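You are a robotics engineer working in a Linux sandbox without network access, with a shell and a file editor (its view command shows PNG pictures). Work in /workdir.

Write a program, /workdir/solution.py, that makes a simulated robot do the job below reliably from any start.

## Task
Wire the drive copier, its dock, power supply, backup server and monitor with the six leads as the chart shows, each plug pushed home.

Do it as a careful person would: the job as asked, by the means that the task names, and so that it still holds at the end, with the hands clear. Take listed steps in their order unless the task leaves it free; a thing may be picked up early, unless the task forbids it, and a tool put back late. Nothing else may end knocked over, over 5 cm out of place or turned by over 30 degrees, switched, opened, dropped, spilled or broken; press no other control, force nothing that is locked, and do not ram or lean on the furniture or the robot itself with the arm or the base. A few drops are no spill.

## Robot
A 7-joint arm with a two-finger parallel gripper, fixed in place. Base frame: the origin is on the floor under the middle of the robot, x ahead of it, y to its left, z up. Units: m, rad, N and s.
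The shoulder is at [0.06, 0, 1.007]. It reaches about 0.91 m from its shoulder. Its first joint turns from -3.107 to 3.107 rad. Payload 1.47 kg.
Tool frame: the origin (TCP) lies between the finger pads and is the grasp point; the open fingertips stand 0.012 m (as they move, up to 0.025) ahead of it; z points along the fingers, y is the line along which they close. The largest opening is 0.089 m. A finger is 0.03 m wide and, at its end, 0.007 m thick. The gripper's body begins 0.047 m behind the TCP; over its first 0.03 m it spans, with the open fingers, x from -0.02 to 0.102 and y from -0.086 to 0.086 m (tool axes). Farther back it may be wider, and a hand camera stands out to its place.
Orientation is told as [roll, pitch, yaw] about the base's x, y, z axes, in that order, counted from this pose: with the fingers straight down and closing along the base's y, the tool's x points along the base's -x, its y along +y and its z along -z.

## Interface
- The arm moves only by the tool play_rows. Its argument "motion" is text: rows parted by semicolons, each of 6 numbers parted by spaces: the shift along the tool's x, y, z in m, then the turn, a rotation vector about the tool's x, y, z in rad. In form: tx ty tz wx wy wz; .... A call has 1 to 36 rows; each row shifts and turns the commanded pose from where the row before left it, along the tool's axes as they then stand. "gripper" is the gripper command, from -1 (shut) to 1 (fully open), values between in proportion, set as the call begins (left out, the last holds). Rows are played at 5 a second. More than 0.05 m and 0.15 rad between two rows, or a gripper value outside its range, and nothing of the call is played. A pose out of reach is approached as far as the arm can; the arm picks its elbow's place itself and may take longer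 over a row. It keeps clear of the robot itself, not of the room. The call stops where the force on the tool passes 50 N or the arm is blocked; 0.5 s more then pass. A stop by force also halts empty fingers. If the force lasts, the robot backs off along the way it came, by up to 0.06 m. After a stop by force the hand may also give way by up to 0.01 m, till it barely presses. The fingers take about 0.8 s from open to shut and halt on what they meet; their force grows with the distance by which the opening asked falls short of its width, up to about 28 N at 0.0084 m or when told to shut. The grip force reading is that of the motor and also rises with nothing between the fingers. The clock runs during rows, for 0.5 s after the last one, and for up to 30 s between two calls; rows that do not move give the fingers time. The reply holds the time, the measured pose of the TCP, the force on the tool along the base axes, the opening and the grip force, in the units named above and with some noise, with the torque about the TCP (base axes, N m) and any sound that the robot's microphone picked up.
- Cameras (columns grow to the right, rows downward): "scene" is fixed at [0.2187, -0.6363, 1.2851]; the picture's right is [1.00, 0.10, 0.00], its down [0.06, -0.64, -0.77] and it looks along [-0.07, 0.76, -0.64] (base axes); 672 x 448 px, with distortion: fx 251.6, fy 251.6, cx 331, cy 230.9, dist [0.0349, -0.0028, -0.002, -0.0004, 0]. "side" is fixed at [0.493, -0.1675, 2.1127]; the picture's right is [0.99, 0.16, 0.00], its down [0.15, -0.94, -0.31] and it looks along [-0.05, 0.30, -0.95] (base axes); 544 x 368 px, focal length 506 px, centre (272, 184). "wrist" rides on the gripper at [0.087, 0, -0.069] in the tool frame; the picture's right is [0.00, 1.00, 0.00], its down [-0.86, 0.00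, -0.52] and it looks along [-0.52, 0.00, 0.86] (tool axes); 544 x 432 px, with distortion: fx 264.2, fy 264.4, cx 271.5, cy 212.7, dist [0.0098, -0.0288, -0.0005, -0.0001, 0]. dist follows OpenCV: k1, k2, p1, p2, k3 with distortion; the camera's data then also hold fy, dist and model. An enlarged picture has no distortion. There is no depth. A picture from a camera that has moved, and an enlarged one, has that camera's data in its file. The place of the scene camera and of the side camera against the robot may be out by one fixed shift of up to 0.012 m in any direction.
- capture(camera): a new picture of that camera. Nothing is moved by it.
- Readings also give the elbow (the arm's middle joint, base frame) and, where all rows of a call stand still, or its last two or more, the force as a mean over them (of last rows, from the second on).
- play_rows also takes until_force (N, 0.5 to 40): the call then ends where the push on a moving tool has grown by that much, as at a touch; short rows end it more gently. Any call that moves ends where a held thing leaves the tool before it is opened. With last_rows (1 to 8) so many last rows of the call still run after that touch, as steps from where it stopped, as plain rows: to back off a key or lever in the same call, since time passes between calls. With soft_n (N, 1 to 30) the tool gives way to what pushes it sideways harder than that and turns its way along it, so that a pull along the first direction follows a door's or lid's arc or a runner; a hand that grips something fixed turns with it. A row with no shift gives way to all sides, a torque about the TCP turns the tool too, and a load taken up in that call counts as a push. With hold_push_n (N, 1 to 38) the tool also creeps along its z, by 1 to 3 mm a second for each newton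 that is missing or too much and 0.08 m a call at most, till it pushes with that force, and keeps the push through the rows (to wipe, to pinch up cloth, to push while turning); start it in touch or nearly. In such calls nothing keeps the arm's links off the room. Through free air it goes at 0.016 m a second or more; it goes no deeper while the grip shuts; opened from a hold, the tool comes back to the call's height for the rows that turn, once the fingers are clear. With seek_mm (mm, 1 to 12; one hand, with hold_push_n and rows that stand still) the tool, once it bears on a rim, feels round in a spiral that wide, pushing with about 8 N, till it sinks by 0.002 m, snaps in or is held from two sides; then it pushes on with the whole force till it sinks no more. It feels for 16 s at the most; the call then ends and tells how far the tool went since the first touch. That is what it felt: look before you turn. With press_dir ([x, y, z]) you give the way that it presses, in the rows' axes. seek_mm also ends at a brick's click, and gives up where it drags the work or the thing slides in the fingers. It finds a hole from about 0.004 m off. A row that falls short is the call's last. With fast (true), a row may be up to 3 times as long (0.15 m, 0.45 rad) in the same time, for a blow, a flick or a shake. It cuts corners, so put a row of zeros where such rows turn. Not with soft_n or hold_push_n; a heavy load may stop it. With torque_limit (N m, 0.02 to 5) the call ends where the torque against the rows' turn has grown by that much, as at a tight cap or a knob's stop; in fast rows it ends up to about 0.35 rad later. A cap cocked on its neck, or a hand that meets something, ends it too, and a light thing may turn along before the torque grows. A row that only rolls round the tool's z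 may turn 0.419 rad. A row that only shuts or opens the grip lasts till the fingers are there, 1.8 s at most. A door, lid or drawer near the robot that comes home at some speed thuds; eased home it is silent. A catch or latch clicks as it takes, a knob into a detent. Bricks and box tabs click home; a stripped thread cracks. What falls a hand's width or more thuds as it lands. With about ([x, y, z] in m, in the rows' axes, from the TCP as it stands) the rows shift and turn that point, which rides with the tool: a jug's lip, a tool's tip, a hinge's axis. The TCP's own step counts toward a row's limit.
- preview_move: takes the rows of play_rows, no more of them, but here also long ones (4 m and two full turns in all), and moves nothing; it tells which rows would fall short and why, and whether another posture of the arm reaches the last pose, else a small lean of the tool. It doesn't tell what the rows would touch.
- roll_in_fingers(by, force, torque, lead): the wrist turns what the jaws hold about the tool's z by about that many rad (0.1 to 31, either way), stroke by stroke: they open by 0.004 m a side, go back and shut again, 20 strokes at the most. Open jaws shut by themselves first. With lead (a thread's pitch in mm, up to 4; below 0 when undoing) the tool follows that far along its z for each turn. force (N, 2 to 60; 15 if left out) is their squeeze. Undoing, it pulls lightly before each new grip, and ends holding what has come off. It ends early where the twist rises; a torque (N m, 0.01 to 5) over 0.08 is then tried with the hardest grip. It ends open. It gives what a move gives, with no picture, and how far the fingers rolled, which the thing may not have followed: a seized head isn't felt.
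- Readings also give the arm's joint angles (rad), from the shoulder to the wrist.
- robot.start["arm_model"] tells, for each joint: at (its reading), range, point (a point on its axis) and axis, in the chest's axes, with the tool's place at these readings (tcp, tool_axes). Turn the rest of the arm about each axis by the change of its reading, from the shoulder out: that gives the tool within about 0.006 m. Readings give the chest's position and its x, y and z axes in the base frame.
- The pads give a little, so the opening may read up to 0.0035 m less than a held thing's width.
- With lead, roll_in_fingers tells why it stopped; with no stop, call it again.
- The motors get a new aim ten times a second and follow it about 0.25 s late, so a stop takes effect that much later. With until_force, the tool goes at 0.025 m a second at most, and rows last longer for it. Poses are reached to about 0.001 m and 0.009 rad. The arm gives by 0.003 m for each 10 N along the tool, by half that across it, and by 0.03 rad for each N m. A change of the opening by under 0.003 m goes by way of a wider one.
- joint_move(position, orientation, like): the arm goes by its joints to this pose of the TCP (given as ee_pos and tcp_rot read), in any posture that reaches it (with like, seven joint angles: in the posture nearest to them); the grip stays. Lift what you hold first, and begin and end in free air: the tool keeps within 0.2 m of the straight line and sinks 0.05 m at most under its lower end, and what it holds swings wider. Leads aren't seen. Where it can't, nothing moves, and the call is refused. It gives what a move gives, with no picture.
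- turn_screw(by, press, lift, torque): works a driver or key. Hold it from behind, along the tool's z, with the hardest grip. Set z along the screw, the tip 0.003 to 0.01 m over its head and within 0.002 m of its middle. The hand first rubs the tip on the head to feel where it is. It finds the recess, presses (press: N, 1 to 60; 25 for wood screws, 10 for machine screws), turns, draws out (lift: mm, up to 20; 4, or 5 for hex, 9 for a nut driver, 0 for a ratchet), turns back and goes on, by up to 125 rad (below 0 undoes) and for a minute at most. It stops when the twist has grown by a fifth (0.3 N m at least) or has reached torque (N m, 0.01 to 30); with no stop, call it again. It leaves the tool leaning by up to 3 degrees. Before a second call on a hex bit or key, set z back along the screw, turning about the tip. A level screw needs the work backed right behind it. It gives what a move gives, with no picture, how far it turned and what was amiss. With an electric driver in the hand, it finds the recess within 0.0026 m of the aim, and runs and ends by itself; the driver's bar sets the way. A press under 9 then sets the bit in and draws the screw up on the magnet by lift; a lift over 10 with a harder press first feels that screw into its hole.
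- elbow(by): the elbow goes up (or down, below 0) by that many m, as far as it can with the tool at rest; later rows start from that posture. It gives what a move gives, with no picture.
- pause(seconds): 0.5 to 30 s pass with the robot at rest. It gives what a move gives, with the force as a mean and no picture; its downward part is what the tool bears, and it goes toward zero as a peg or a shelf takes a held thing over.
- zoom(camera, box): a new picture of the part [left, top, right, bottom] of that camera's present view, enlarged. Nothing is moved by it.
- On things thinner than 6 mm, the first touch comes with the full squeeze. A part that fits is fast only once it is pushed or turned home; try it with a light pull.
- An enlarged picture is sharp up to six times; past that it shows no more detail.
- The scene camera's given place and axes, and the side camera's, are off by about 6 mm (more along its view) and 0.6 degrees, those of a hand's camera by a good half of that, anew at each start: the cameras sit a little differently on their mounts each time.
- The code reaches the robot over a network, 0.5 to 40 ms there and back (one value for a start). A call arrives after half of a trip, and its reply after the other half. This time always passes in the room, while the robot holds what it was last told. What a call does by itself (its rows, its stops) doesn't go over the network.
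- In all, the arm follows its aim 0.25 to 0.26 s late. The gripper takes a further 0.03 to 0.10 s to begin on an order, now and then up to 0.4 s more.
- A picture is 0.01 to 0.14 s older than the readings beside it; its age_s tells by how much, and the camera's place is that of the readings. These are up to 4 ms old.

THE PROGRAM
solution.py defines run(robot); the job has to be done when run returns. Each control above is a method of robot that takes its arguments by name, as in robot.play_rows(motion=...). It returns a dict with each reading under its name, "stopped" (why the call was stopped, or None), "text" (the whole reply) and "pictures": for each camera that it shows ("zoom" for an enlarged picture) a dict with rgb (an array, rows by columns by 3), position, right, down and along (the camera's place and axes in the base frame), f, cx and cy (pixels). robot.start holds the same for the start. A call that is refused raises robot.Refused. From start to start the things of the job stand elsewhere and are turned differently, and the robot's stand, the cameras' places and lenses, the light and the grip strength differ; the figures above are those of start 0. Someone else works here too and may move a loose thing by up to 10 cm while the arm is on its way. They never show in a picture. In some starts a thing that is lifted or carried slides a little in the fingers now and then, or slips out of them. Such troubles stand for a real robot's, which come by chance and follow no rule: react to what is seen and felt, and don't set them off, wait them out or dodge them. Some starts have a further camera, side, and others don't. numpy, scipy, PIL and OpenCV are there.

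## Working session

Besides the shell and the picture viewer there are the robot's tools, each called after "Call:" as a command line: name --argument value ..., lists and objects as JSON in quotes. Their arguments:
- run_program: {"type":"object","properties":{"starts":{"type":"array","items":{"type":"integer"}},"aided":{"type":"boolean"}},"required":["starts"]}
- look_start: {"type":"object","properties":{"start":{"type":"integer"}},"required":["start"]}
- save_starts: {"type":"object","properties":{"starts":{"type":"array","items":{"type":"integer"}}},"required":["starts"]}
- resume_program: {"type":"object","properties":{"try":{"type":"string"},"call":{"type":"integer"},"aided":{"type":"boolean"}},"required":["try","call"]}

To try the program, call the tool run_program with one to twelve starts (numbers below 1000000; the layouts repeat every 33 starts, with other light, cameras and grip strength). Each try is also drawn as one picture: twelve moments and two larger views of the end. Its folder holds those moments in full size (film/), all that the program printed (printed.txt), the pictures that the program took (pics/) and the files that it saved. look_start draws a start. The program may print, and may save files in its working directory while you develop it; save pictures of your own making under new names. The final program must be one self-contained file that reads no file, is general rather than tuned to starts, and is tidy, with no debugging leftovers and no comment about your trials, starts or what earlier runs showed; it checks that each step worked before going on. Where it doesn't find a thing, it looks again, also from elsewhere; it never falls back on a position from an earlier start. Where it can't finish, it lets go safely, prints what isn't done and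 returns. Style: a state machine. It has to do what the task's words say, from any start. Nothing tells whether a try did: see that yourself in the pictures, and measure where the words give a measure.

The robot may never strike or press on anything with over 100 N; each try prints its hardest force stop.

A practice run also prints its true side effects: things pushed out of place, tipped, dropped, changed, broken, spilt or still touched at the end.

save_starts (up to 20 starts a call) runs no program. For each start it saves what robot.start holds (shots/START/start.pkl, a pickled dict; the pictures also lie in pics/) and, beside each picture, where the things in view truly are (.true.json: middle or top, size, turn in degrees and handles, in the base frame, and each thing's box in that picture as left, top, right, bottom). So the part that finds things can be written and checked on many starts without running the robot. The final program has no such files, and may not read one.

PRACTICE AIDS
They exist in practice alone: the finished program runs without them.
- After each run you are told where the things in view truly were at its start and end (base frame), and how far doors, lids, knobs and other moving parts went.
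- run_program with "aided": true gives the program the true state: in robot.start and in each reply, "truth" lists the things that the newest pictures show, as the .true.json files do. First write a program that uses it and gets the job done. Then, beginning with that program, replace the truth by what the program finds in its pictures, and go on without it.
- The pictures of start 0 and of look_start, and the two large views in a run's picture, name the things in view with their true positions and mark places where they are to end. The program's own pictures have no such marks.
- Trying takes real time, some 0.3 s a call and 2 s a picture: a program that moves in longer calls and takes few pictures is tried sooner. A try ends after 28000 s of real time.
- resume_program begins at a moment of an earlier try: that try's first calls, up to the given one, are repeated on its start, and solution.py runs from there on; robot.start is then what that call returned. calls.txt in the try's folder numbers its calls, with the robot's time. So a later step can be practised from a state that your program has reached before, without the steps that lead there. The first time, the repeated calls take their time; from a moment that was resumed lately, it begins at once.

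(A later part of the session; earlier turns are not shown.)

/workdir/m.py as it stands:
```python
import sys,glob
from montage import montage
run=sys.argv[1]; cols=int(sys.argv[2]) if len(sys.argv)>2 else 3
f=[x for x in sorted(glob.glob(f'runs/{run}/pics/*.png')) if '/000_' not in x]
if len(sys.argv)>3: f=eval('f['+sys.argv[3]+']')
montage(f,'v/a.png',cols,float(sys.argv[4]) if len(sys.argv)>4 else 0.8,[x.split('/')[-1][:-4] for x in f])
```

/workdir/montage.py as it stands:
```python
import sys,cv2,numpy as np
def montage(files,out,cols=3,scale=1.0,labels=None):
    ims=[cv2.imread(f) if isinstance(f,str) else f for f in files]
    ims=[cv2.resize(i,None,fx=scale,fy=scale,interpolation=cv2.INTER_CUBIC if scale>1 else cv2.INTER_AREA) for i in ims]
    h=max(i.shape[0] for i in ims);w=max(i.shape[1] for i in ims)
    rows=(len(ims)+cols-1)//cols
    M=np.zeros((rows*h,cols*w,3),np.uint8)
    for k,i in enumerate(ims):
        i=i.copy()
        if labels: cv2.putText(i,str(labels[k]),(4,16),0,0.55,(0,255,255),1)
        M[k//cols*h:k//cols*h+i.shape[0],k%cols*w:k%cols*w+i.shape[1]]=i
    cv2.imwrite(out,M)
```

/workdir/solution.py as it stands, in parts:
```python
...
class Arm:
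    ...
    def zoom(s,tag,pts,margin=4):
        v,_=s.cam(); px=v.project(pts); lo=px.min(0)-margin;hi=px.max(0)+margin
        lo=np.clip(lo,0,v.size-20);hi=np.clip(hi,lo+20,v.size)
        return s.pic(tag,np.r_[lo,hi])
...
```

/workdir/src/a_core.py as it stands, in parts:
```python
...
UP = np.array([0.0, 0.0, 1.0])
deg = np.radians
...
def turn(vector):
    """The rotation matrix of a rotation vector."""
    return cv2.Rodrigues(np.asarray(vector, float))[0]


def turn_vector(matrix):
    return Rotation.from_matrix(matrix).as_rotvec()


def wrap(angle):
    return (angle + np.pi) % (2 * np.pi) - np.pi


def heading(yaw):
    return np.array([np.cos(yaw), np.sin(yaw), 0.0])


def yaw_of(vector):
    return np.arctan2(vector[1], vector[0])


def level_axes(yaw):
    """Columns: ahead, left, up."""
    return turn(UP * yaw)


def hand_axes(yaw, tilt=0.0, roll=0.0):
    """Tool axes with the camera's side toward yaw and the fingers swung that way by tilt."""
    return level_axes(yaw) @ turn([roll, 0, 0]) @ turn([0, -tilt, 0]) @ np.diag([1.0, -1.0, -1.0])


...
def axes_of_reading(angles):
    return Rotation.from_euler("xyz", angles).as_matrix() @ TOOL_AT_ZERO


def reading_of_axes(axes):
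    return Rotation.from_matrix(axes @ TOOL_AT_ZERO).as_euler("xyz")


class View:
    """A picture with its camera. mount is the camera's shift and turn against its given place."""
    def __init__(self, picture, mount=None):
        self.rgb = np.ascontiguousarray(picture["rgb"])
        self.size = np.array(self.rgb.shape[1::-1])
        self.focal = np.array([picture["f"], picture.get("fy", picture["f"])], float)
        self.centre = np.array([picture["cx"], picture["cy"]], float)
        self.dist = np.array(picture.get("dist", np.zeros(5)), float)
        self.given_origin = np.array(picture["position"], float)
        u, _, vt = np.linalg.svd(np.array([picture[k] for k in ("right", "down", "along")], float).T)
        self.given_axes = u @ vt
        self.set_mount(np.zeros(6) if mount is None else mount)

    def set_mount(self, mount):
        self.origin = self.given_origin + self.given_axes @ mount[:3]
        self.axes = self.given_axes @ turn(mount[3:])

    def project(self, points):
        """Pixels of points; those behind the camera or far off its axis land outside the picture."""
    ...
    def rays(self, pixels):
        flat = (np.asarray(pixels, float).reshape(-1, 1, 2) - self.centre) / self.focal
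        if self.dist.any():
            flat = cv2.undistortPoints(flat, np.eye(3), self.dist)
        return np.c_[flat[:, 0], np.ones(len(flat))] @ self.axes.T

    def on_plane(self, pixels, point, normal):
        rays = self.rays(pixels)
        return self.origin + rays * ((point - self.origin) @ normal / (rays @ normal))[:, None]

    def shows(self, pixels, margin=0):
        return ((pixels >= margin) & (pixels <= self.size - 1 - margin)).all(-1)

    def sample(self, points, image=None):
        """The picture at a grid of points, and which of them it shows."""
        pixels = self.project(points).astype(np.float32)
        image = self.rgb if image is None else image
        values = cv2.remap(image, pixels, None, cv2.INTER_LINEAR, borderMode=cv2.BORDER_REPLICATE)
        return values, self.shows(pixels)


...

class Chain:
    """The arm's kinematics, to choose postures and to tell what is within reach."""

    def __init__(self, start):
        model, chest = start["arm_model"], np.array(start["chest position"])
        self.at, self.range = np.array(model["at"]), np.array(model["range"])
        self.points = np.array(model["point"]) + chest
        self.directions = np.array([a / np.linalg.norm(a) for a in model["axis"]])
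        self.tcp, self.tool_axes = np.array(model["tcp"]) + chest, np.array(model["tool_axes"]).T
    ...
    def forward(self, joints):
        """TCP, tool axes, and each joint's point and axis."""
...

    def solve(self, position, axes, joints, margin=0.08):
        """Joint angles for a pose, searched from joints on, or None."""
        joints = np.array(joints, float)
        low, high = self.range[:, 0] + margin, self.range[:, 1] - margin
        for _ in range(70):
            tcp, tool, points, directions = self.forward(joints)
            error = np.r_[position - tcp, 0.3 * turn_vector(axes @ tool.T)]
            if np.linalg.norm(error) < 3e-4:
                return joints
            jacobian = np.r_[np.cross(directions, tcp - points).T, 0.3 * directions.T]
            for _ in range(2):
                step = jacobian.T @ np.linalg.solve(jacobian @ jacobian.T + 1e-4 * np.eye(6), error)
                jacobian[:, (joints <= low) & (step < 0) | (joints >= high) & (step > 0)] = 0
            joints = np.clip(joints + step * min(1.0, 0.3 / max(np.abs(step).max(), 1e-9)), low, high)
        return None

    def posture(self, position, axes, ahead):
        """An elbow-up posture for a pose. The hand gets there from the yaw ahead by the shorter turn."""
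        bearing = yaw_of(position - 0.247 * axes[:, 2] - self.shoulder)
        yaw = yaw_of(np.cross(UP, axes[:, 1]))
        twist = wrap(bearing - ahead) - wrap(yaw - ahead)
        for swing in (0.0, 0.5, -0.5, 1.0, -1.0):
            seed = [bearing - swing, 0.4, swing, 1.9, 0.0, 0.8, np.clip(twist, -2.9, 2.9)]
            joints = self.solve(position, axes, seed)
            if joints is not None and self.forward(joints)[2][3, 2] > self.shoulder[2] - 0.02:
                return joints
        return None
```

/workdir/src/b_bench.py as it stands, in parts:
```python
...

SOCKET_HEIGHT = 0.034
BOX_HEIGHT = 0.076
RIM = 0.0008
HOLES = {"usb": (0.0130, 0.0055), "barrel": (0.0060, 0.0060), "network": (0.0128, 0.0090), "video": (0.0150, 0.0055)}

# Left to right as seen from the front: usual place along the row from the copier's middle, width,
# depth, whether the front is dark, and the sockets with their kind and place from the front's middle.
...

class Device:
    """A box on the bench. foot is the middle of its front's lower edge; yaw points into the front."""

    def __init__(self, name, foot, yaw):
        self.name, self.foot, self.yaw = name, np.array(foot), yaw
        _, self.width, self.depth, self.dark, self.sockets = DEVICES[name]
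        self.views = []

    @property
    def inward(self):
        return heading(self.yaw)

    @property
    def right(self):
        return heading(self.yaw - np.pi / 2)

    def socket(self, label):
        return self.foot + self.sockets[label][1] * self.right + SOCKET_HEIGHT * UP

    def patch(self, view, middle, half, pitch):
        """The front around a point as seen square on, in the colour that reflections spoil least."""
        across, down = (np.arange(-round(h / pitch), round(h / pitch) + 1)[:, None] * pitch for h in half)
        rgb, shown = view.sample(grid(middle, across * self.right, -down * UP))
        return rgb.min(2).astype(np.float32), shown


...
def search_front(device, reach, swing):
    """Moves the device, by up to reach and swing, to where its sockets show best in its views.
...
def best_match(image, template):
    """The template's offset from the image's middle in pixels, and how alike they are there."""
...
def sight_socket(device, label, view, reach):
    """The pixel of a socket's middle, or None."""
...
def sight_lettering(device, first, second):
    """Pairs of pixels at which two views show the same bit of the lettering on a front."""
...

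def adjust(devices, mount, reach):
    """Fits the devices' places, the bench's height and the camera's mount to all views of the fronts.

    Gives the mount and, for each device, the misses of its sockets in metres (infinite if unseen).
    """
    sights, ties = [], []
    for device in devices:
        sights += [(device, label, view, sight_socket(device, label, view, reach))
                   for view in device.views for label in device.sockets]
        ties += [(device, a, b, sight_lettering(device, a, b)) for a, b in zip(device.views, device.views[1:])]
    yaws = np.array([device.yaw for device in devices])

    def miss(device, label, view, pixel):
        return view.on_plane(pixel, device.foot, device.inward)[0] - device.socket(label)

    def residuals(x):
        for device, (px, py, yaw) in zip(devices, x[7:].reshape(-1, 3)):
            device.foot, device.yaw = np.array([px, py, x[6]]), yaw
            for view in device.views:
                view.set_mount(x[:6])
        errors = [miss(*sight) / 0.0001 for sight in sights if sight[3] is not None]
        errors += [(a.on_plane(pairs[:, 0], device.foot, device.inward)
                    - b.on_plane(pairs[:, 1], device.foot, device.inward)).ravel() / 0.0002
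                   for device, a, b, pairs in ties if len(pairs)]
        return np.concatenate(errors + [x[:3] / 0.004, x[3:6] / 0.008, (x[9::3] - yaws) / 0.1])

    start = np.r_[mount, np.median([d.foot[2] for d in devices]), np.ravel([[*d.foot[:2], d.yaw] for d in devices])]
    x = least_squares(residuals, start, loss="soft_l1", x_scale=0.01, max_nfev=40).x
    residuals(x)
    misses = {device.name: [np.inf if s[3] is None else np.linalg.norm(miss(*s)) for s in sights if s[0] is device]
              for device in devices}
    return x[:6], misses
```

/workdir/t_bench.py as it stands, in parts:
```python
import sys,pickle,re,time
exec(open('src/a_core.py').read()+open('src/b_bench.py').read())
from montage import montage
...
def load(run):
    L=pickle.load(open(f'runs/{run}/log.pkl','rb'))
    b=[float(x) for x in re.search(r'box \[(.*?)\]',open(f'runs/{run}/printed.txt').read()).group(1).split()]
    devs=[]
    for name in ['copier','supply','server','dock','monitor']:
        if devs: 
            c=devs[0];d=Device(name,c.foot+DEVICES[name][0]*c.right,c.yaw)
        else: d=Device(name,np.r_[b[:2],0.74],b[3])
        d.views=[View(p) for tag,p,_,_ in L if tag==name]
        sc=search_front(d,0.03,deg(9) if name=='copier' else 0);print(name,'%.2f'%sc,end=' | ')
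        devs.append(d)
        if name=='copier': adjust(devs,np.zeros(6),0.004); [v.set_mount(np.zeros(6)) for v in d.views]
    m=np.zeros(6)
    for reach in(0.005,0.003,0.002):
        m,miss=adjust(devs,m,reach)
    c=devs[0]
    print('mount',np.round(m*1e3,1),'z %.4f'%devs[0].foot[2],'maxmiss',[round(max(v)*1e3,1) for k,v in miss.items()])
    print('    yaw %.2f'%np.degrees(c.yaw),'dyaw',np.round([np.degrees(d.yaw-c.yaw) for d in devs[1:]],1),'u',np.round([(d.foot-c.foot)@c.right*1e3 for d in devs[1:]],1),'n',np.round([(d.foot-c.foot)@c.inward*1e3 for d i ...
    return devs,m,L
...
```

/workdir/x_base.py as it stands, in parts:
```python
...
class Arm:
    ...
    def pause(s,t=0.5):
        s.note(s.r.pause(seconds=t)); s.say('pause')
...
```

```bash
cd /workdir; python3 - <<'E'
s=open('src/a_core.py').read()
a=s.index("    def posture(")
s=s[:a]+'''    def posture(self, position, axes, ahead):
        """A roomy elbow-up posture for a pose, or None. The hand turns there from the yaw ahead."""
        wrist = position - WRIST_LENGTH * axes[:, 2] - self.shoulder
        along = wrist @ axes[:, 2]
        if np.hypot(along, np.sqrt(wrist @ wrist - along ** 2) - WRIST_OFFSET) > ARM_LENGTH:
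            return None
        twist = wrap(yaw_of(wrist) - ahead) - wrap(yaw_of(np.cross(UP, axes[:, 1])) - ahead)
        for swing in (0.0, 0.6, -0.6, 1.2, -1.2):
            seed = [yaw_of(wrist) - swing, 0.4, swing, 1.9, 0.0, 0.8, np.clip(twist, -2.8, 2.8)]
            joints = self.solve(position, axes, seed)
            if joints is not None:
                elbow, joint = self.forward(joints)[2][[3, 5]] - self.shoulder
                if elbow[2] > -0.02 and np.hypot(*joint[:2]) > 0.17:
                    return joints
        return None
'''
s=s.replace("margin=0.08","margin=0.15")
s=s.replace('''class Chain:''','''ARM_LENGTH, WRIST_LENGTH, WRIST_OFFSET = 0.646, 0.247, 0.076


class Chain:''')
open('src/a_core.py','w').write(s)

s=open('src/b_bench.py').read()
a=s.index("def adjust(")
s=s[:a]+'''def adjust(devices, mount, reach):
    """Fits the row of devices and the camera's mount to all views of the fronts.

    Gives the mount and, for each device, its sockets' worst miss (infinite if one went unseen).
    """
    sights, ties = [], []
    for device in devices:
        sights += [(device, label, view, sight_socket(device, label, view, reach))
                   for view in device.views for label in device.sockets]
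        ties += [(device, a, b, sight_lettering(device, a, b)) for a, b in zip(device.views, device.views[1:])]

    def miss(device, label, view, pixel):
        return view.on_plane(pixel, device.foot, device.inward)[0] - device.socket(label)

    def residuals(x):
        for device, (across, depth) in zip(devices, x[10:].reshape(-1, 2)):
            device.yaw = x[9]
            device.foot = x[6:9] + (device.place + across) * device.right + depth * device.inward
            for view in device.views:
                view.set_mount(x[:6])
        errors = [miss(*sight) / 0.0001 for sight in sights if sight[3] is not None]
        errors += [(a.on_plane(pairs[:, 0], device.foot, device.inward)
                    - b.on_plane(pairs[:, 1], device.foot, device.inward)).ravel() / 0.0002
                   for device, a, b, pairs in ties if len(pairs)]
        return np.concatenate(errors + [x[:3] / 0.004, x[3:6] / 0.008, x[10:] / 0.0003])

    first = devices[0]
    offsets = [((d.foot - first.foot) @ first.right - d.place, (d.foot - first.foot) @ first.inward) for d in devices]
    x = least_squares(residuals, np.r_[mount, first.foot, first.yaw, np.ravel(offsets)],
                      loss="soft_l1", x_scale=0.01, max_nfev=60).x
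    residuals(x)
    return x[:6], {device: max(np.inf if s[3] is None else np.linalg.norm(miss(*s)) for s in sights if s[0] is device)
                   for device in devices}


def blue_outlines(view):
    hsv = cv2.cvtColor(cv2.GaussianBlur(view.rgb, (0, 0), 1.0), cv2.COLOR_RGB2HSV)
    mask = cv2.morphologyEx(cv2.inRange(hsv, (98, 85, 22), (122, 255, 255)), cv2.MORPH_CLOSE, np.ones((3, 3)))
    outlines = cv2.findContours(mask, cv2.RETR_EXTERNAL, cv2.CHAIN_APPROX_NONE)[0]
    return [outline[:, 0] for outline in sorted(outlines, key=cv2.contourArea, reverse=True)[:4]]


def spot_copier(views, shoulder):
    """Roughly where the largest blue thing within reach is, or None."""
    best, largest = None, 0.004
    for view in views:
        for outline in blue_outlines(view):
            point = view.on_plane(outline.mean(0), (USUAL_BENCH + 0.05) * UP, UP)[0]
            depth = (point - view.origin) @ view.axes[:, 2]
            area = cv2.contourArea(outline) * (depth / view.focal[0]) ** 2
            if depth > 0 and area > largest and np.hypot(*(point - shoulder)[:2]) < 0.9:
                best, largest = point, area
    return best


def fit_copier(view, middle, yaw):
    """The copier from its outline in a view from above, or None."""
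    outlines = blue_outlines(view)
    if not outlines or not view.shows(outlines[0], 2).all():
        return None
    angles = np.arange(32) * np.pi / 16
    directions = np.array([np.cos(angles), np.sin(angles)])
    extent = (outlines[0] @ directions).max(0)
    corners = np.array([[a, b, c] for a in (0, BOX_DEPTH) for b in (-0.127, 0.127) for c in (0.004, 0.080)])

    def residuals(x):
        return (view.project(x[:3] + corners @ level_axes(x[3]).T) @ directions).max(0) - extent

    foot = middle - 0.05 * (heading(yaw) + UP)
    fit = min((least_squares(residuals, np.r_[foot, yaw + swing], loss="soft_l1", x_scale=[0.01, 0.01, 0.01, 0.1])
               for swing in (0.0, 0.6, -0.6)), key=lambda result: result.cost)
    return Device("copier", fit.x[:3], fit.x[3]) if np.median(np.abs(fit.fun)) < 3 else None
'''
s=s.replace('''SOCKET_HEIGHT = 0.034
BOX_HEIGHT = 0.076
''','''USUAL_BENCH = 0.74
SOCKET_HEIGHT = 0.034
BOX_HEIGHT, BOX_DEPTH = 0.085, 0.115
''')
a=s.index("# Left to right");b=s.index("class Device")
s=s[:a]+'''# Each device's place along the row (to the right of the copier's middle), its width, whether its
# front is dark, and its sockets with their kind and their place from the front's middle.
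DEVICES = {
    "dock": (-0.380, 0.155, True, {"OLD": ("usb", -0.050), "NEW": ("usb", 0.0), "POWER": ("barrel", 0.050)}),
    "supply": (-0.215, 0.110, False, {"DOCK": ("barrel", -0.027), "COPIER": ("barrel", 0.027)}),
    "copier": (0.0, 0.254, True, {"POWER": ("barrel", -0.100), "SOURCE": ("usb", -0.050), "TARGET": ("usb", 0.0),
                                  "NETWORK": ("network", 0.050), "SCREEN": ("video", 0.100)}),
    "server": (0.210, 0.100, False, {"NETWORK": ("network", 0.0)}),
    "monitor": (0.365, 0.147, True, {"SCREEN": ("video", -0.020)}),
}


'''+s[b:]
s=s.replace("_, self.width, self.depth, self.dark, self.sockets = DEVICES[name]","self.place, self.width, self.dark, self.sockets = DEVICES[name]")
open('src/b_bench.py','w').write(s)
t=open('t_bench.py').read()
t=t.replace("[round(max(v)*1e3,1) for k,v in miss.items()]","[round(float(v)*1e3,1) for k,v in miss.items()]")
open('t_bench.py','w').write(t)
E
export OMP_NUM_THREADS=1 OPENBLAS_NUM_THREADS=1; time python3 t_bench.py $(ls runs | grep 006_) | sed 's/np.float64//g'
```

```text
copier 0.70 | supply 0.85 | server 0.74 | dock 0.85 | monitor 0.85 | mount [-3.4  2.1  8.  -5.9  1.1 -2.6] z 0.7400 maxmiss [0.3, 0.3, 0.1, 0.2, 0.4]
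    yaw 45.00 dyaw [0. 0. 0. 0.] u [-214.8  210.3 -379.9  365.4] n [-0.1  0.1 -0.   0. ] box err [8. 3. 6.] -3.0
copier 0.79 | supply 0.89 | server 0.92 | dock 0.89 | monitor 0.94 | mount [ 2.6  1.1  0.3  4.8  5.5 -5. ] z 0.7405 maxmiss [0.2, 0.2, 0.1, 0.2, 0.3]
    yaw -0.01 dyaw [0. 0. 0. 0.] u [-215.1  210.  -380.3  365.2] n [0.2 0.4 0.1 0.7] box err [4. 8. 1.] -2.8
copier 0.80 | supply 0.84 | server 0.91 | dock 0.87 | monitor 0.90 | mount [ 2.5 -1.7  0.  -7.7 -5.5  1. ] z 0.7398 maxmiss [0.2, 0.1, 0.1, 0.2, 0.6]
    yaw 0.01 dyaw [0. 0. 0. 0.] u [-215.1  210.  -380.3  364.6] n [-0.2 -0.1 -0.2 -0.2] box err [3. 4. 4.] -1.8
copier 0.63 | supply 0.96 | server 0.91 | dock 0.78 | monitor 0.93 | mount [ 2.3  0.8 -0.5 -9.4 -4.   1.4] z 0.7406 maxmiss [0.3, 0.4, 0.3, 0.3, 0.3]
    yaw 0.08 dyaw [0. 0. 0. 0.] u [-215.1  210.  -379.9  365. ] n [ 0.6  0.1  0.6 -0.3] box err [11.  3. -4.] -4.3
copier 0.67 | supply 0.89 | server 0.78 | dock 0.90 | monitor 0.79 | mount [-0.1 -3.5  4.1  4.   2.9  0.7] z 0.7413 maxmiss [0.4, 0.1, 0.5, 0.1, 0.8]
    yaw 45.02 dyaw [0. 0. 0. 0.] u [-215.4  209.8 -380.3  364.6] n [ 0.2 -0.7 -0.   1.2] box err [-2. 11.  2.] -4.5
copier 0.54 | supply 0.87 | server 0.91 | dock 0.88 | monitor 0.92 | mount [-2.5  2.2  2.7  0.1  1.3 -2.1] z 0.7405 maxmiss [0.3, 0.3, 0.3, 0.3, 0.5]
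    yaw -0.11 dyaw [0. 0. 0. 0.] u [-215.1  210.2 -380.4  365.1] n [ 0.   0.9 -0.2  2.2] box err [ 3.  7. -2.] -6.6
copier 0.87 | supply 0.78 | server 0.68 | dock 0.89 | monitor 0.88 | mount [ 3.9 -0.5 -9.3  1.3  2.6  3.4] z 0.7394 maxmiss [0.2, 0.5, 0.1, 0.2, 0.2]
    yaw 45.08 dyaw [0. 0. 0. 0.] u [-214.8  210.2 -379.7  365.2] n [ 0.2 -0.3  0.1 -0.7] box err [ 4.  5. -4.] 0.5
copier 0.76 | supply 0.94 | server 0.88 | dock 0.91 | monitor 0.87 | mount [ 1.4  1.1  4.2  2.6 -7.9 -0.6] z 0.7396 maxmiss [0.2, 0.2, 0.2, 0.3, 0.3]
    yaw 45.16 dyaw [0. 0. 0. 0.] u [-215.   210.1 -380.   364.9] n [-0.1 -0.5  0.4 -0.7] box err [3. 4. 4.] -2.6
copier 0.71 | supply 0.88 | server 0.88 | dock 0.91 | monitor 0.88 | mount [ 2.9  1.2  0.2  1.7 -0.8  2.5] z 0.7402 maxmiss [0.2, 0.3, 0.1, 0.2, 0.2]
    yaw 45.03 dyaw [0. 0. 0. 0.] u [-215.   210.  -380.   365.1] n [-0.2 -0.1 -0.   0. ] box err [ 8.  6. -1.] -2.9
copier 0.73 | supply 0.89 | server 0.87 | dock 0.83 | monitor 0.87 | mount [ 0.6  0.9 -4.3 -0.5  4.3  2.3] z 0.7417 maxmiss [0.4, 0.2, 0.4, 0.4, 0.4]
    yaw 45.07 dyaw [0. 0. 0. 0.] u [-215.4  209.9 -380.4  365. ] n [ 0.4 -0.4  0.1  0. ] box err [ 2.  7. -1.] -3.5
real	0m26.813s
user	0m25.630s
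sys	0m1.357s
```

```bash
cd /workdir; export OMP_NUM_THREADS=1 OPENBLAS_NUM_THREADS=1; cat > /tmp/q.py <<'E'
exec(open('t_bench.py').read().split("if __name__")[0])
for run in ('007_start0','008_start0'):
  L=pickle.load(open(f'runs/{run}/log.pkl','rb'))
  for (t1,p1,_,_),(t2,p2,_,_) in zip(L,L[1:]):
    if t1==t2 and 'dist' in p1 and 'dist' not in p2:
        a,b=View(p1),View(p2)
        ys,xs=np.mgrid[:b.size[1],:b.size[0]]
        P=b.origin+b.rays(np.c_[xs.ravel(),ys.ravel()])*100
        im,_=a.sample(P.reshape(*xs.shape,3))
        g1=im.astype(np.float32).mean(2);g2=cv2.GaussianBlur(b.rgb.astype(np.float32).mean(2),(0,0),2)
        o,l=best_match(g1,g2[10:-10,10:-10]); print(run,t1,b.focal[0]/a.focal[0],b.size,o,l)
E
python3 /tmp/q.py
```

```text
007_start0 above 2.962906888720666 [544 435] [-0.8546 -0.3942] 0.9918985962867737
007_start0 front 2.594625283875852 [544 435] [-1.6256 -0.8861] 0.9932088851928711
008_start0 above 2.962906888720666 [544 435] [-0.8796 -0.7784] 0.9917412996292114
008_start0 front 2.3947766843300533 [544 435] [-1.1166 -0.8524] 0.9946051239967346
```

```bash
cd /workdir; sed -i 's/self.centre = np.array(\[picture\["cx"\], picture\["cy"\]\], float)/self.centre = np.array([picture["cx"], picture["cy"]], float) - 0.5/' src/a_core.py
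cat > src/d_hand.py <<'E'


# ---------------------------------------------------------------- the arm

STILL = np.zeros(6)
WIDEST = 0.089


class Hand:
    """The arm, its gripper and its camera, with the readings of the last call."""

    def __init__(self, robot):
        self.robot, self.chain = robot, Chain(robot.start)
        self.note(robot.start)
        self.camera = View(robot.start["pictures"]["wrist"])
        self.camera_shift = self.axes.T @ (self.camera.origin - self.position)
        self.camera_axes = self.axes.T @ self.camera.axes
        self.mount = np.zeros(6)

    def note(self, reply):
        self.reply, self.width = reply, reply["width"]
        self.position, self.axes = np.array(reply["ee_pos"]), axes_of_reading(reply["tcp_rot"])
        return reply

    def is_at(self, position, axes, slack=0.004):
        return np.linalg.norm(position - self.position) < slack and np.linalg.norm(turn_vector(axes.T @ self.axes)) < 0.04

    def play(self, rows, **options):
        for first in range(0, len(rows), 36):
            motion = "; ".join(" ".join(f"{value:.6f}" for value in row) for row in rows[first:first + 36])
            if self.note(self.robot.play_rows(motion=motion, **options))["stopped"]:
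                break
        return self.reply

    def move(self, position, axes=None, step=0.04, still=1, **options):
        """Goes along a straight line and tells whether it got there."""
        axes = self.axes if axes is None else axes
        shift, twist = position - self.position, turn_vector(self.axes.T @ axes)
        count = int(max(np.linalg.norm(shift) / step, np.linalg.norm(twist) / 0.14)) + 1
        rows = [np.r_[(self.axes @ turn(twist * i / count)).T @ shift, twist] / count for i in range(count)]
        self.play(rows + [STILL] * still, **options)
        return self.is_at(position, axes)

    def swing(self, position, axes, ahead):
        """Goes by the joints, through free air, into a roomy posture; tells whether it got there."""
        joints = self.chain.posture(position, axes, ahead)
        if joints is None:
            return False
        try:
            self.note(self.robot.joint_move(position=position.tolist(), orientation=reading_of_axes(axes).tolist(),
                                            like=joints.tolist()))
        except self.robot.Refused:
            return False
        return self.is_at(position, axes, 0.01)

    def open(self, width):
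        self.play([STILL] * 2, gripper=2 * width / WIDEST - 1)

    def settle(self):
        self.note(self.robot.pause(seconds=0.5))

    def pose_for_camera(self, origin, axes):
        return origin - axes @ self.camera_shift, axes

    def look(self, points=None):
        """A view from the hand: the whole picture, or enlarged around the points."""
        if points is None:
            return View(self.note(self.robot.capture(camera="wrist"))["pictures"]["wrist"], self.mount)
        self.camera.given_origin = self.position + self.axes @ self.camera_shift
        self.camera.given_axes = self.axes @ self.camera_axes
        self.camera.set_mount(self.mount)
        pixels = self.camera.project(points)
        low = np.clip(pixels.min(0), 0, self.camera.size - 60)
        box = np.r_[low, np.clip(pixels.max(0), low + 60, self.camera.size)].astype(int).tolist()
        return View(self.note(self.robot.zoom(camera="wrist", box=box))["pictures"]["zoom"], self.mount)
E
cat > src/e_survey.py <<'E'


# ---------------------------------------------------------------- finding the bench

def find_copier(hand):
    """Looks down from ever new bearings till the copier's whole outline is in view; None if it never is."""
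    shoulder = hand.chain.shoulder
    spot = spot_copier([View(picture) for picture in hand.robot.start["pictures"].values()], shoulder)
    sweep = [shoulder + 0.55 * heading(yaw) for yaw in deg([0, 50, -50, 100, -100])]
    for target in ([] if spot is None else [spot]) + sweep:
        for _ in range(3):
            yaw = yaw_of(target - shoulder)
            origin = np.r_[target[:2], USUAL_BENCH + 0.40] - 0.13 * heading(yaw)
            if not hand.swing(*hand.pose_for_camera(origin, hand_axes(yaw, deg(35))), yaw):
                break
            hand.settle()
            view = hand.look()
            target = spot_copier([view], shoulder)
            if target is None:
                break
            copier = fit_copier(view, target, yaw)
            if copier is not None:
                return copier
    return None


def view_front(hand, device, side, steep):
    """Adds a close view of a device's front, from its left (side 1) or its right (side -1)."""
    target = device.foot + 0.04 * UP
    bearing = device.yaw + np.clip(wrap(yaw_of(target - hand.chain.shoulder) - device.yaw), -0.3, 0.3)
    for tilt, elevation, aside in deg([(62, 38, 20), (54, 42, 30), (44, 50, 20), (38, 54, 32), (38, 54, 5)])[2 * steep:]:
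        yaw = bearing - side * aside
        origin = target + 0.235 * (np.sin(elevation) * UP - np.cos(elevation) * heading(yaw))
        if hand.swing(*hand.pose_for_camera(origin, hand_axes(yaw, tilt)), device.yaw):
            hand.settle()
            device.views.append(hand.look([target + across * (device.width / 2 + 0.025) * device.right + rise * UP
                                           for across in (-1, 1) for rise in (-0.05, 0.05)]))
            return


def map_fronts(hand, copier):
    """All devices with their sockets measured, or None. It also calibrates the hand's camera."""
    devices = []
    for index, name in enumerate(("copier", "supply", "dock", "server", "monitor")):
        device = Device(name, copier.foot + DEVICES[name][0] * copier.right, copier.yaw) if devices else copier
        for side, steep in ((1, index % 2), (-1, 1 - index % 2), (1, 1 - index % 2), (-1, index % 2)):
            view_front(hand, device, side, steep)
            if len(device.views) >= 2 and search_front(device, 0.025, 0.0 if devices else deg(9)) > 0.4:
                break
        else:
            return None
        devices.append(device)
        adjust(devices[:1], hand.mount, 0.004)
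    for reach in (0.005, 0.003, 0.002):
        hand.mount, misses = adjust(devices, hand.mount, reach)
    return {device.name: device for device in devices} if max(misses.values()) < 0.0015 else None
E
cat > src/x_dev.py <<'E'


import pickle as _pk, time as _tm, traceback as _tb
np.set_printoptions(suppress=True,linewidth=220,precision=4)
_LOG=[]
def out(*a):
    with open('dev.txt','a') as f: print(*a,file=f)
class Spy:
    def __init__(s,r): s.r=r; s.start=r.start; s.Refused=r.Refused; s.n=0
    def __getattr__(s,name):
        f=getattr(s.r,name)
        def g(**k):
            import sys
            fr=sys._getframe(1); names=[]
            while fr and len(names)<4 and fr.f_code.co_name not in('run','run0'):
                if fr.f_code.co_name not in('play','<listcomp>','<genexpr>'): names.append(fr.f_code.co_name)
                fr=fr.f_back
            try: r=f(**k)
            except s.Refused as e:
                out('   REFUSED',name,'<'.join(names),str(e)[:300]); raise
            s.n+=1
            extra=[l[:170] for l in r['text'].split('\n') if l.split(':')[0] not in ('time','ee_pos','tcp_rot','force','ft_torque','width','grip_force','joint angles','elbow','chest position','chest axes','mean force') and 'joints allow' not in l and 'changed by as much' not in l and name not in('zoom','capture')]
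            if name in('zoom','capture'):
                _LOG.append((s.n,names,list(r['pictures'].values())[0],r['ee_pos'],r['tcp_rot'],r['width']))
                out('   #%d'%s.n,name,'<'.join(names),'pic',len(_LOG)-1)
            elif name!='pause':
                out('   #%d'%s.n,name,'<'.join(names),'t',r['time'],'p',r['ee_pos'],'F',r['force'],'w',r['width'],'q',np.round(r['joint angles'],1),'STOP' if r['stopped'] else '',extra or '')
            return r
        return g
def save(**k): _pk.dump(dict(log=_LOG,**k),open('log.pkl','wb'))
E
cat > src/x_s2.py <<'E'
def run(robot):
    robot=Spy(robot); hand=Hand(robot); t=_tm.time()
    copier=find_copier(hand); out('copier',copier and (copier.foot,np.degrees(copier.yaw)))
    devs=map_fronts(hand,copier)
    if devs is None: save(); out('FAILED'); return
    c=devs['copier']; out('row',c.foot,np.degrees(c.yaw),'mount',hand.mount*1e3,'real',_tm.time()-t)
    hand.open(0.089)
    for du in (0.24,-0.26):
        mid=c.foot+du*c.right
        ok=hand.swing(*hand.pose_for_camera(mid-0.20*c.inward+0.36*UP,hand_axes(c.yaw,deg(20))),c.yaw); hand.settle()
        out('station',ok); hand.look()
        for a in(-1,1):
            hand.look([mid+a*x*c.right+y*c.inward for x in(-0.015,0.27) for y in(-0.32,0)])
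    save(foot=c.foot,yaw=c.yaw,mount=hand.mount)
E
cat src/a_core.py src/b_bench.py src/d_hand.py src/e_survey.py src/x_dev.py src/x_s2.py > solution.py
```

```text
(no output)
```

Call:
run_program --starts '[0,1,3]'

```text
start 0: the program crashed; ended at 5 s after 3 calls; force stops 0; side effects: none; picture: runs/010_start0/film.png
truly, at the start (base frame, m): red lead middle [0.399, 0.411, 0.742]; red plug middle [0.275, 0.507, 0.745], turned 54.0 degrees; red plug middle [0.306, 0.549, 0.745], turned 54.0 degrees; green lead middle [0.256, 0.407, 0.742]; green plug middle [0.125, 0.501, 0.745], turned 45.0 degrees; green plug middle [0.162, 0.538, 0.745], turned 45.0 degrees; white lead middle [0.596, 0.291, 0.743]; white plug middle [0.505, 0.338, 0.746], turned 48.0 degrees; white plug middle [0.54, 0.377, 0.746], turned 48.0 degrees; black lead middle [0.549, 0.138, 0.745]; black plug middle [0.473, 0.131, 0.746], turned 58.0 degrees; black plug middle [0.501, 0.175, 0.746], turned 58.0 degrees; yellow lead middle [0.776, 0.113, 0.743]; yellow plug middle [0.676, 0.146, 0.746], turned 79.0 degrees; yellow plug middle [0.686, 0.197, 0.746], turned 79.0 degrees; purple lead middle [0.618, -0.024, 0.743]
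truly, at the end (base frame, m): red lead middle [0.399, 0.411, 0.742]; red plug middle [0.275, 0.507, 0.745], turned 54.0 degrees; red plug middle [0.306, 0.549, 0.745], turned 54.0 degrees; green lead middle [0.256, 0.407, 0.742]; green plug middle [0.125, 0.501, 0.745], turned 45.0 degrees; green plug middle [0.162, 0.538, 0.745], turned 45.0 degrees; white lead middle [0.596, 0.291, 0.743]; white plug middle [0.505, 0.338, 0.746], turned 48.0 degrees; white plug middle [0.54, 0.377, 0.746], turned 48.0 degrees; black lead middle [0.549, 0.138, 0.745]; black plug middle [0.473, 0.131, 0.746], turned 58.0 degrees; black plug middle [0.501, 0.175, 0.746], turned 58.0 degrees; yellow lead middle [0.776, 0.113, 0.743]; yellow plug middle [0.676, 0.146, 0.746], turned 79.0 degrees; yellow plug middle [0.686, 0.197, 0.746], turned 79.0 degrees; purple lead middle [0.618, -0.024, 0.743]
Traceback (most recent call last):
  File "solution.py", line 531, in run
    copier=find_copier(hand); out('copier',copier and (copier.foot,np.degrees(copier.yaw)))
  File "solution.py", line 459, in find_copier
    view = hand.look()
  File "solution.py", line 435, in look
    return View(self.note(self.robot.capture(camera="wrist"))["pictures"]["wrist"], self.mount)
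                          ~~~~~~~~~~~~~~~~~~^^^^^^^^^^^^^^^^
  File "solution.py", line 522, in g
    _LOG.append((s.n,names,list(r['pictures'].values())[0],r['ee_pos'],r['tcp_rot'],r['width']))
                                                           ~^^^^^^^^^^
KeyError: 'ee_pos'

start 1: the program crashed; ended at 4 s after 3 calls; force stops 0; side effects: none; picture: runs/010_start1/film.png
truly, at the start (base frame, m): red lead middle [0.438, -0.129, 0.742]; red plug middle [0.42, 0.033, 0.745], turned -9.0 degrees; red plug middle [0.472, 0.025, 0.745], turned -9.0 degrees; green lead middle [0.36, 0.045, 0.742]; green plug middle [0.338, 0.206, 0.745], turned -2.0 degrees; green plug middle [0.39, 0.204, 0.745], turned -2.0 degrees; white lead middle [0.414, -0.361, 0.743]; white plug middle [0.395, -0.261, 0.746], turned -4.0 degrees; white plug middle [0.447, -0.264, 0.746], turned -4.0 degrees; black lead middle [0.32, -0.274, 0.743]; black plug middle [0.337, -0.173, 0.746], turned -24.0 degrees; black plug middle [0.384, -0.194, 0.746], turned -24.0 degrees; yellow lead middle [0.477, -0.597, 0.744]; yellow plug middle [0.41, -0.502, 0.746], turned 26.0 degrees; yellow plug middle [0.457, -0.479, 0.746], turned 26.0 degrees; purple lead middle [0.374, -0.533, 0.743]
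truly, at the end (base frame, m): red lead middle [0.438, -0.129, 0.742]; red plug middle [0.42, 0.033, 0.745], turned -9.0 degrees; red plug middle [0.472, 0.025, 0.745], turned -9.0 degrees; green lead middle [0.36, 0.045, 0.742]; green plug middle [0.338, 0.206, 0.745], turned -2.0 degrees; green plug middle [0.39, 0.204, 0.745], turned -2.0 degrees; white lead middle [0.414, -0.361, 0.743]; white plug middle [0.395, -0.261, 0.746], turned -4.0 degrees; white plug middle [0.447, -0.264, 0.746], turned -4.0 degrees; black lead middle [0.32, -0.274, 0.743]; black plug middle [0.337, -0.173, 0.746], turned -24.0 degrees; black plug middle [0.384, -0.194, 0.746], turned -24.0 degrees; yellow lead middle [0.477, -0.597, 0.744]; yellow plug middle [0.41, -0.502, 0.746], turned 26.0 degrees; yellow plug middle [0.457, -0.479, 0.746], turned 26.0 degrees; purple lead middle [0.374, -0.533, 0.743]
Traceback (most recent call last):
  File "solution.py", line 531, in run
    copier=find_copier(hand); out('copier',copier and (copier.foot,np.degrees(copier.yaw)))
  File "solution.py", line 459, in find_copier
    view = hand.look()
  File "solution.py", line 435, in look
    return View(self.note(self.robot.capture(camera="wrist"))["pictures"]["wrist"], self.mount)
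                          ~~~~~~~~~~~~~~~~~~^^^^^^^^^^^^^^^^
  File "solution.py", line 522, in g
    _LOG.append((s.n,names,list(r['pictures'].values())[0],r['ee_pos'],r['tcp_rot'],r['width']))
                                                           ~^^^^^^^^^^
KeyError: 'ee_pos'

start 3: the program crashed; ended at 4 s after 3 calls; force stops 0; side effects: none; picture: runs/010_start3/film.png
truly, at the start (base frame, m): red lead middle [0.409, 0.285, 0.742]; red plug middle [0.325, 0.419, 0.745], turned 29.0 degrees; red plug middle [0.369, 0.444, 0.745], turned 22.0 degrees; green lead middle [0.436, 0.206, 0.745]; green plug middle [0.289, 0.284, 0.745], turned 56.0 degrees; green plug middle [0.315, 0.299, 0.745], turned 48.0 degrees; white lead middle [0.679, 0.092, 0.743]; white plug middle [0.577, 0.103, 0.746], turned 69.0 degrees; white plug middle [0.596, 0.152, 0.746], turned 69.0 degrees; black lead middle [0.564, 0.222, 0.743]; black plug middle [0.469, 0.26, 0.746], turned 53.0 degrees; black plug middle [0.498, 0.301, 0.746], turned 55.0 degrees; yellow lead middle [0.803, -0.073, 0.743]; yellow plug middle [0.734, 0.025, 0.746], turned 22.0 degrees; yellow plug middle [0.783, 0.044, 0.746], turned 22.0 degrees; purple lead middle [0.738, -0.108, 0.743]
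truly, at the end (base frame, m): red lead middle [0.409, 0.285, 0.742]; red plug middle [0.325, 0.419, 0.745], turned 29.0 degrees; red plug middle [0.369, 0.444, 0.745], turned 22.0 degrees; green lead middle [0.436, 0.206, 0.745]; green plug middle [0.289, 0.284, 0.745], turned 56.0 degrees; green plug middle [0.315, 0.299, 0.745], turned 48.0 degrees; white lead middle [0.679, 0.092, 0.743]; white plug middle [0.577, 0.103, 0.746], turned 69.0 degrees; white plug middle [0.596, 0.152, 0.746], turned 69.0 degrees; black lead middle [0.564, 0.222, 0.743]; black plug middle [0.469, 0.26, 0.746], turned 53.0 degrees; black plug middle [0.498, 0.301, 0.746], turned 55.0 degrees; yellow lead middle [0.803, -0.073, 0.743]; yellow plug middle [0.734, 0.025, 0.746], turned 22.0 degrees; yellow plug middle [0.783, 0.044, 0.746], turned 22.0 degrees; purple lead middle [0.738, -0.108, 0.743]
Traceback (most recent call last):
  File "solution.py", line 531, in run
    copier=find_copier(hand); out('copier',copier and (copier.foot,np.degrees(copier.yaw)))
  File "solution.py", line 459, in find_copier
    view = hand.look()
  File "solution.py", line 435, in look
    return View(self.note(self.robot.capture(camera="wrist"))["pictures"]["wrist"], self.mount)
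                          ~~~~~~~~~~~~~~~~~~^^^^^^^^^^^^^^^^
  File "solution.py", line 522, in g
    _LOG.append((s.n,names,list(r['pictures'].values())[0],r['ee_pos'],r['tcp_rot'],r['width']))
                                                           ~^^^^^^^^^^
KeyError: 'ee_pos'
```

```bash
cd /workdir; ls runs | tail -3; cat runs/010_start1/dev.txt | cut -c1-200; grep -v '#' runs/010_start{0,3}/dev.txt
```

```text
010_start0
010_start1
010_start3
   #1 joint_move swing<find_copier t 3.2 p [0.4413, -0.206, 1.0333] F [0.1, -0.5, 0.6] w 0.0888 q [-0.5 -0.6 -0.   2.6 -0.   0.5  0. ]  
```

```bash
cd /workdir; sed -i 's/View(self.note(self.robot.capture(camera="wrist"))\["pictures"\]/View(self.robot.capture(camera="wrist")["pictures"]/; s/View(self.note(self.robot.zoom(camera="wrist", box=box))\["pictures"\]/View(self.robot.zoom(camera="wrist", box=box)["pictures"]/' src/d_hand.py
python3 - <<'E'
s=open('/workdir/src/x_dev.py').read()
s=s.replace("s.n=0","s.n=0; s.last=r.start").replace("r['ee_pos'],r['tcp_rot'],r['width']))","s.last['ee_pos'],s.last['tcp_rot'],s.last['width']))").replace("            s.n+=1\n","            s.n+=1\n            if name not in('zoom','capture','preview_move'): s.last=r\n")
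open('/workdir/src/x_dev.py','w').write(s)
E
cat src/a_core.py src/b_bench.py src/d_hand.py src/e_survey.py src/x_dev.py src/x_s2.py > solution.py
```

```text
(no output)
```

Call:
run_program --starts '[1]'

```text
start 1: the program ran to its end; ended at 68 s after 43 calls; force stops 0; side effects: none; picture: runs/011_start1/film.png
truly, at the start (base frame, m): red lead middle [0.438, -0.129, 0.742]; red plug middle [0.42, 0.033, 0.745], turned -9.0 degrees; red plug middle [0.472, 0.025, 0.745], turned -9.0 degrees; green lead middle [0.36, 0.045, 0.742]; green plug middle [0.338, 0.206, 0.745], turned -2.0 degrees; green plug middle [0.39, 0.204, 0.745], turned -2.0 degrees; white lead middle [0.414, -0.361, 0.743]; white plug middle [0.395, -0.261, 0.746], turned -4.0 degrees; white plug middle [0.447, -0.264, 0.746], turned -4.0 degrees; black lead middle [0.32, -0.274, 0.743]; black plug middle [0.337, -0.173, 0.746], turned -24.0 degrees; black plug middle [0.384, -0.194, 0.746], turned -24.0 degrees; yellow lead middle [0.477, -0.597, 0.744]; yellow plug middle [0.41, -0.502, 0.746], turned 26.0 degrees; yellow plug middle [0.457, -0.479, 0.746], turned 26.0 degrees; purple lead middle [0.374, -0.533, 0.743]
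truly, at the end (base frame, m): red lead middle [0.438, -0.129, 0.742]; red plug middle [0.42, 0.033, 0.745], turned -9.0 degrees; red plug middle [0.472, 0.025, 0.745], turned -9.0 degrees; green lead middle [0.36, 0.047, 0.742]; green plug middle [0.338, 0.21, 0.745], turned -1.0 degrees; green plug middle [0.39, 0.204, 0.745], turned -2.0 degrees; white lead middle [0.414, -0.361, 0.743]; white plug middle [0.395, -0.261, 0.746], turned -4.0 degrees; white plug middle [0.447, -0.264, 0.746], turned -4.0 degrees; black lead middle [0.32, -0.274, 0.743]; black plug middle [0.337, -0.173, 0.746], turned -24.0 degrees; black plug middle [0.384, -0.194, 0.746], turned -24.0 degrees; yellow lead middle [0.477, -0.597, 0.744]; yellow plug middle [0.414, -0.501, 0.746], turned 24.0 degrees; yellow plug middle [0.457, -0.479, 0.746], turned 26.0 degrees; purple lead middle [0.318, -0.574, 0.743]
```

```bash
cd /workdir; cat runs/011_start1/dev.txt | cut -c1-200
```

```text
   #1 joint_move swing<find_copier t 3.2 p [0.4416, -0.206, 1.0328] F [0.0, -0.5, 0.5] w 0.0888 q [-0.5 -0.6 -0.   2.6 -0.   0.5  0. ]  
   #3 capture look<find_copier pic 0
copier (array([ 0.5296, -0.271 ,  0.7413]), np.float64(-0.7897087048049941))
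   #4 joint_move swing<view_front<map_fronts t 8.2 p [0.4001, -0.1702, 0.8162] F [1.2, -0.1, -0.4] w 0.0888 q [ 0.4 -0.1 -0.8  2.9 -2.7  0.8  2.9]  
   #6 zoom look<view_front<map_fronts pic 1
   #7 joint_move swing<view_front<map_fronts t 15.7 p [0.3645, -0.2771, 0.8509] F [0.5, -0.1, 0.5] w 0.0888 q [-1.1 -0.1  0.2  2.7  1.5  0.6 -2.2]  
   #9 zoom look<view_front<map_fronts pic 2
   #10 joint_move swing<view_front<map_fronts t 22.8 p [0.383, 0.0156, 0.8511] F [-0.3, -0.3, 0.2] w 0.0888 q [-0.  -0.5  0.2  3.  -1.7  0.3  2.2]  
   #12 zoom look<view_front<map_fronts pic 3
   #13 joint_move swing<view_front<map_fronts t 29.9 p [0.3739, -0.126, 0.8274] F [-0.8, -0.6, 0.0] w 0.0888 q [-0.9 -0.2  0.2  2.9  1.6  0.9 -2.6]  
   #15 zoom look<view_front<map_fronts pic 4
   #16 joint_move swing<view_front<map_fronts t 38.1 p [0.3687, 0.1264, 0.8165] F [0.2, 0.0, -0.4] w 0.0888 q [ 1.  -0.1 -0.1  3.  -2.1  1.   2.9]  
   #18 zoom look<view_front<map_fronts pic 5
   #19 joint_move swing<view_front<map_fronts t 45.4 p [0.3924, 0.0161, 0.8513] F [0.5, -0.6, -0.9] w 0.0888 q [-0.2 -0.5  0.1  3.   1.7  0.5 -2.2]  
   #21 zoom look<view_front<map_fronts pic 6
   #22 joint_move swing<view_front<map_fronts t 49.6 p [0.3949, -0.384, 0.8511] F [0.2, 0.4, -0.3] w 0.0888 q [-2.   0.5  1.3  2.6  0.6 -0.5 -1. ]  
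   #24 zoom look<view_front<map_fronts pic 7
   #25 joint_move swing<view_front<map_fronts t 52.9 p [0.3614, -0.4909, 0.8167] F [0.2, -0.2, 0.3] w 0.0888 q [-1.8  0.7  0.5  2.   1.2  0.8 -2.4]  
   #27 zoom look<view_front<map_fronts pic 8
   #28 joint_move swing<view_front<map_fronts t 56.7 p [0.3934, -0.539, 0.8172] F [0.0, 1.0, -0.6] w 0.0888 q [-2.1  1.2  1.2  2.2  0.2 -0.6 -1.4]  
   #30 zoom look<view_front<map_fronts pic 9
   #31 joint_move swing<view_front<map_fronts t 60.3 p [0.3597, -0.6461, 0.8513] F [0.4, 0.4, 0.3] w 0.0888 q [-1.5  0.9  0.3  1.2  0.6  1.  -1.7]  
   #33 zoom look<view_front<map_fronts pic 10
row [ 0.5273 -0.2756  0.7406] 0.021971337686709943 mount [ 2.6556  0.7454  0.5444  4.4863  3.447  -6.4942] real 70.02408409118652
   #34 play_rows open t 63.9 p [0.3593, -0.6462, 0.851] F [-0.2, 1.0, 0.4] w 0.0888 q [-1.5  0.9  0.3  1.2  0.6  1.  -1.7]  
   #35 joint_move swing t 65.6 p [0.2694, -0.5155, 1.0055] F [0.0, 0.6, -0.5] w 0.0888 q [-1.5  0.2  0.2  1.7  0.3  1.1 -1.4]  
station True
   #37 capture look pic 11
   #38 zoom look pic 12
   #39 zoom look pic 13
station False
   #41 capture look pic 14
   #42 zoom look pic 15
   #43 zoom look pic 16
```

View /workdir/runs/011_start1/film.png

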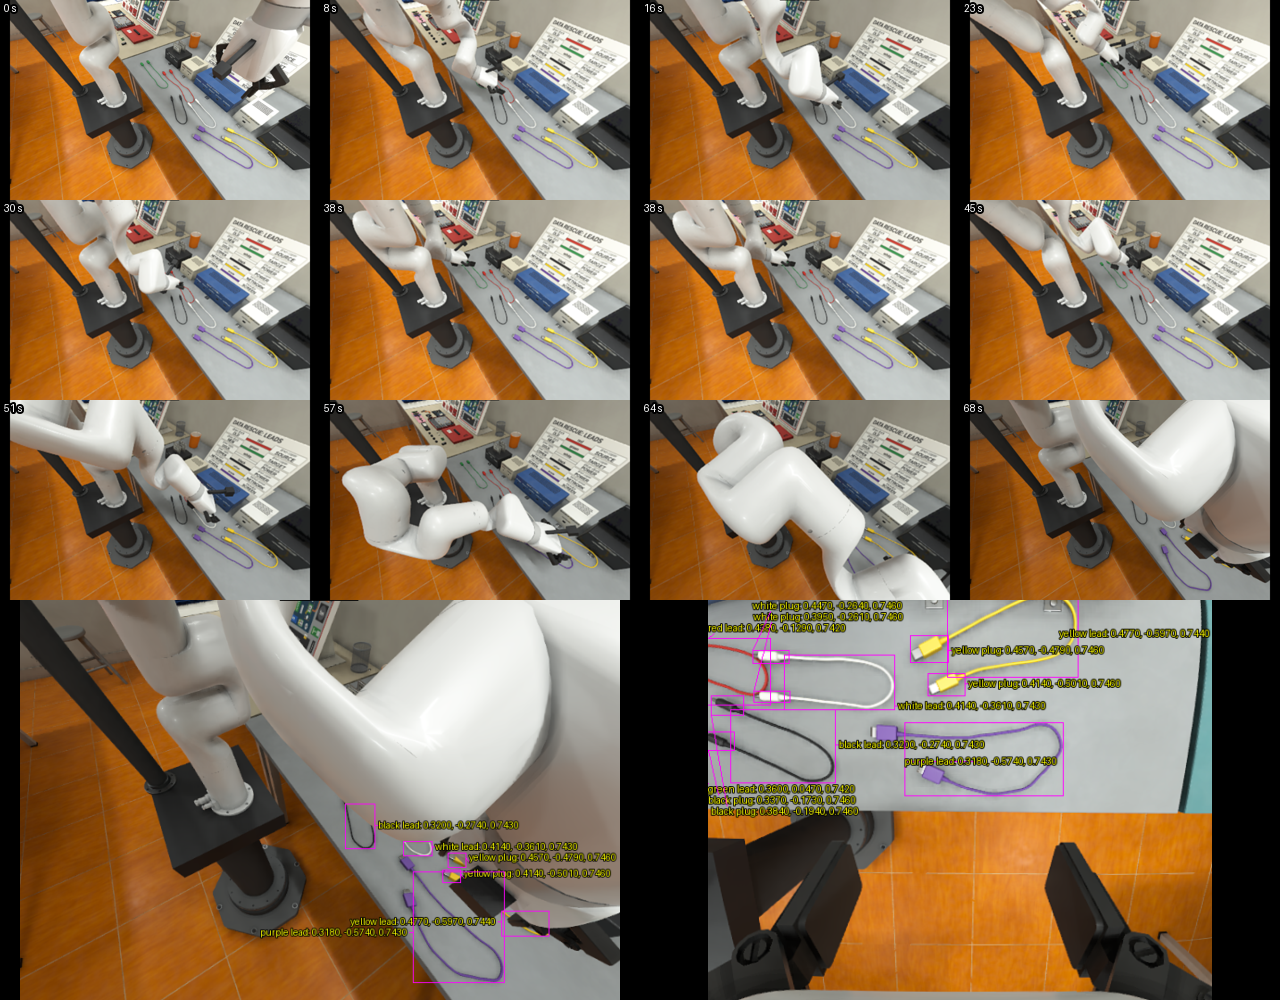

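```bash
cd /workdir; python3 m.py 011_start1 4 : 0.7
```

```text
(no output)
```

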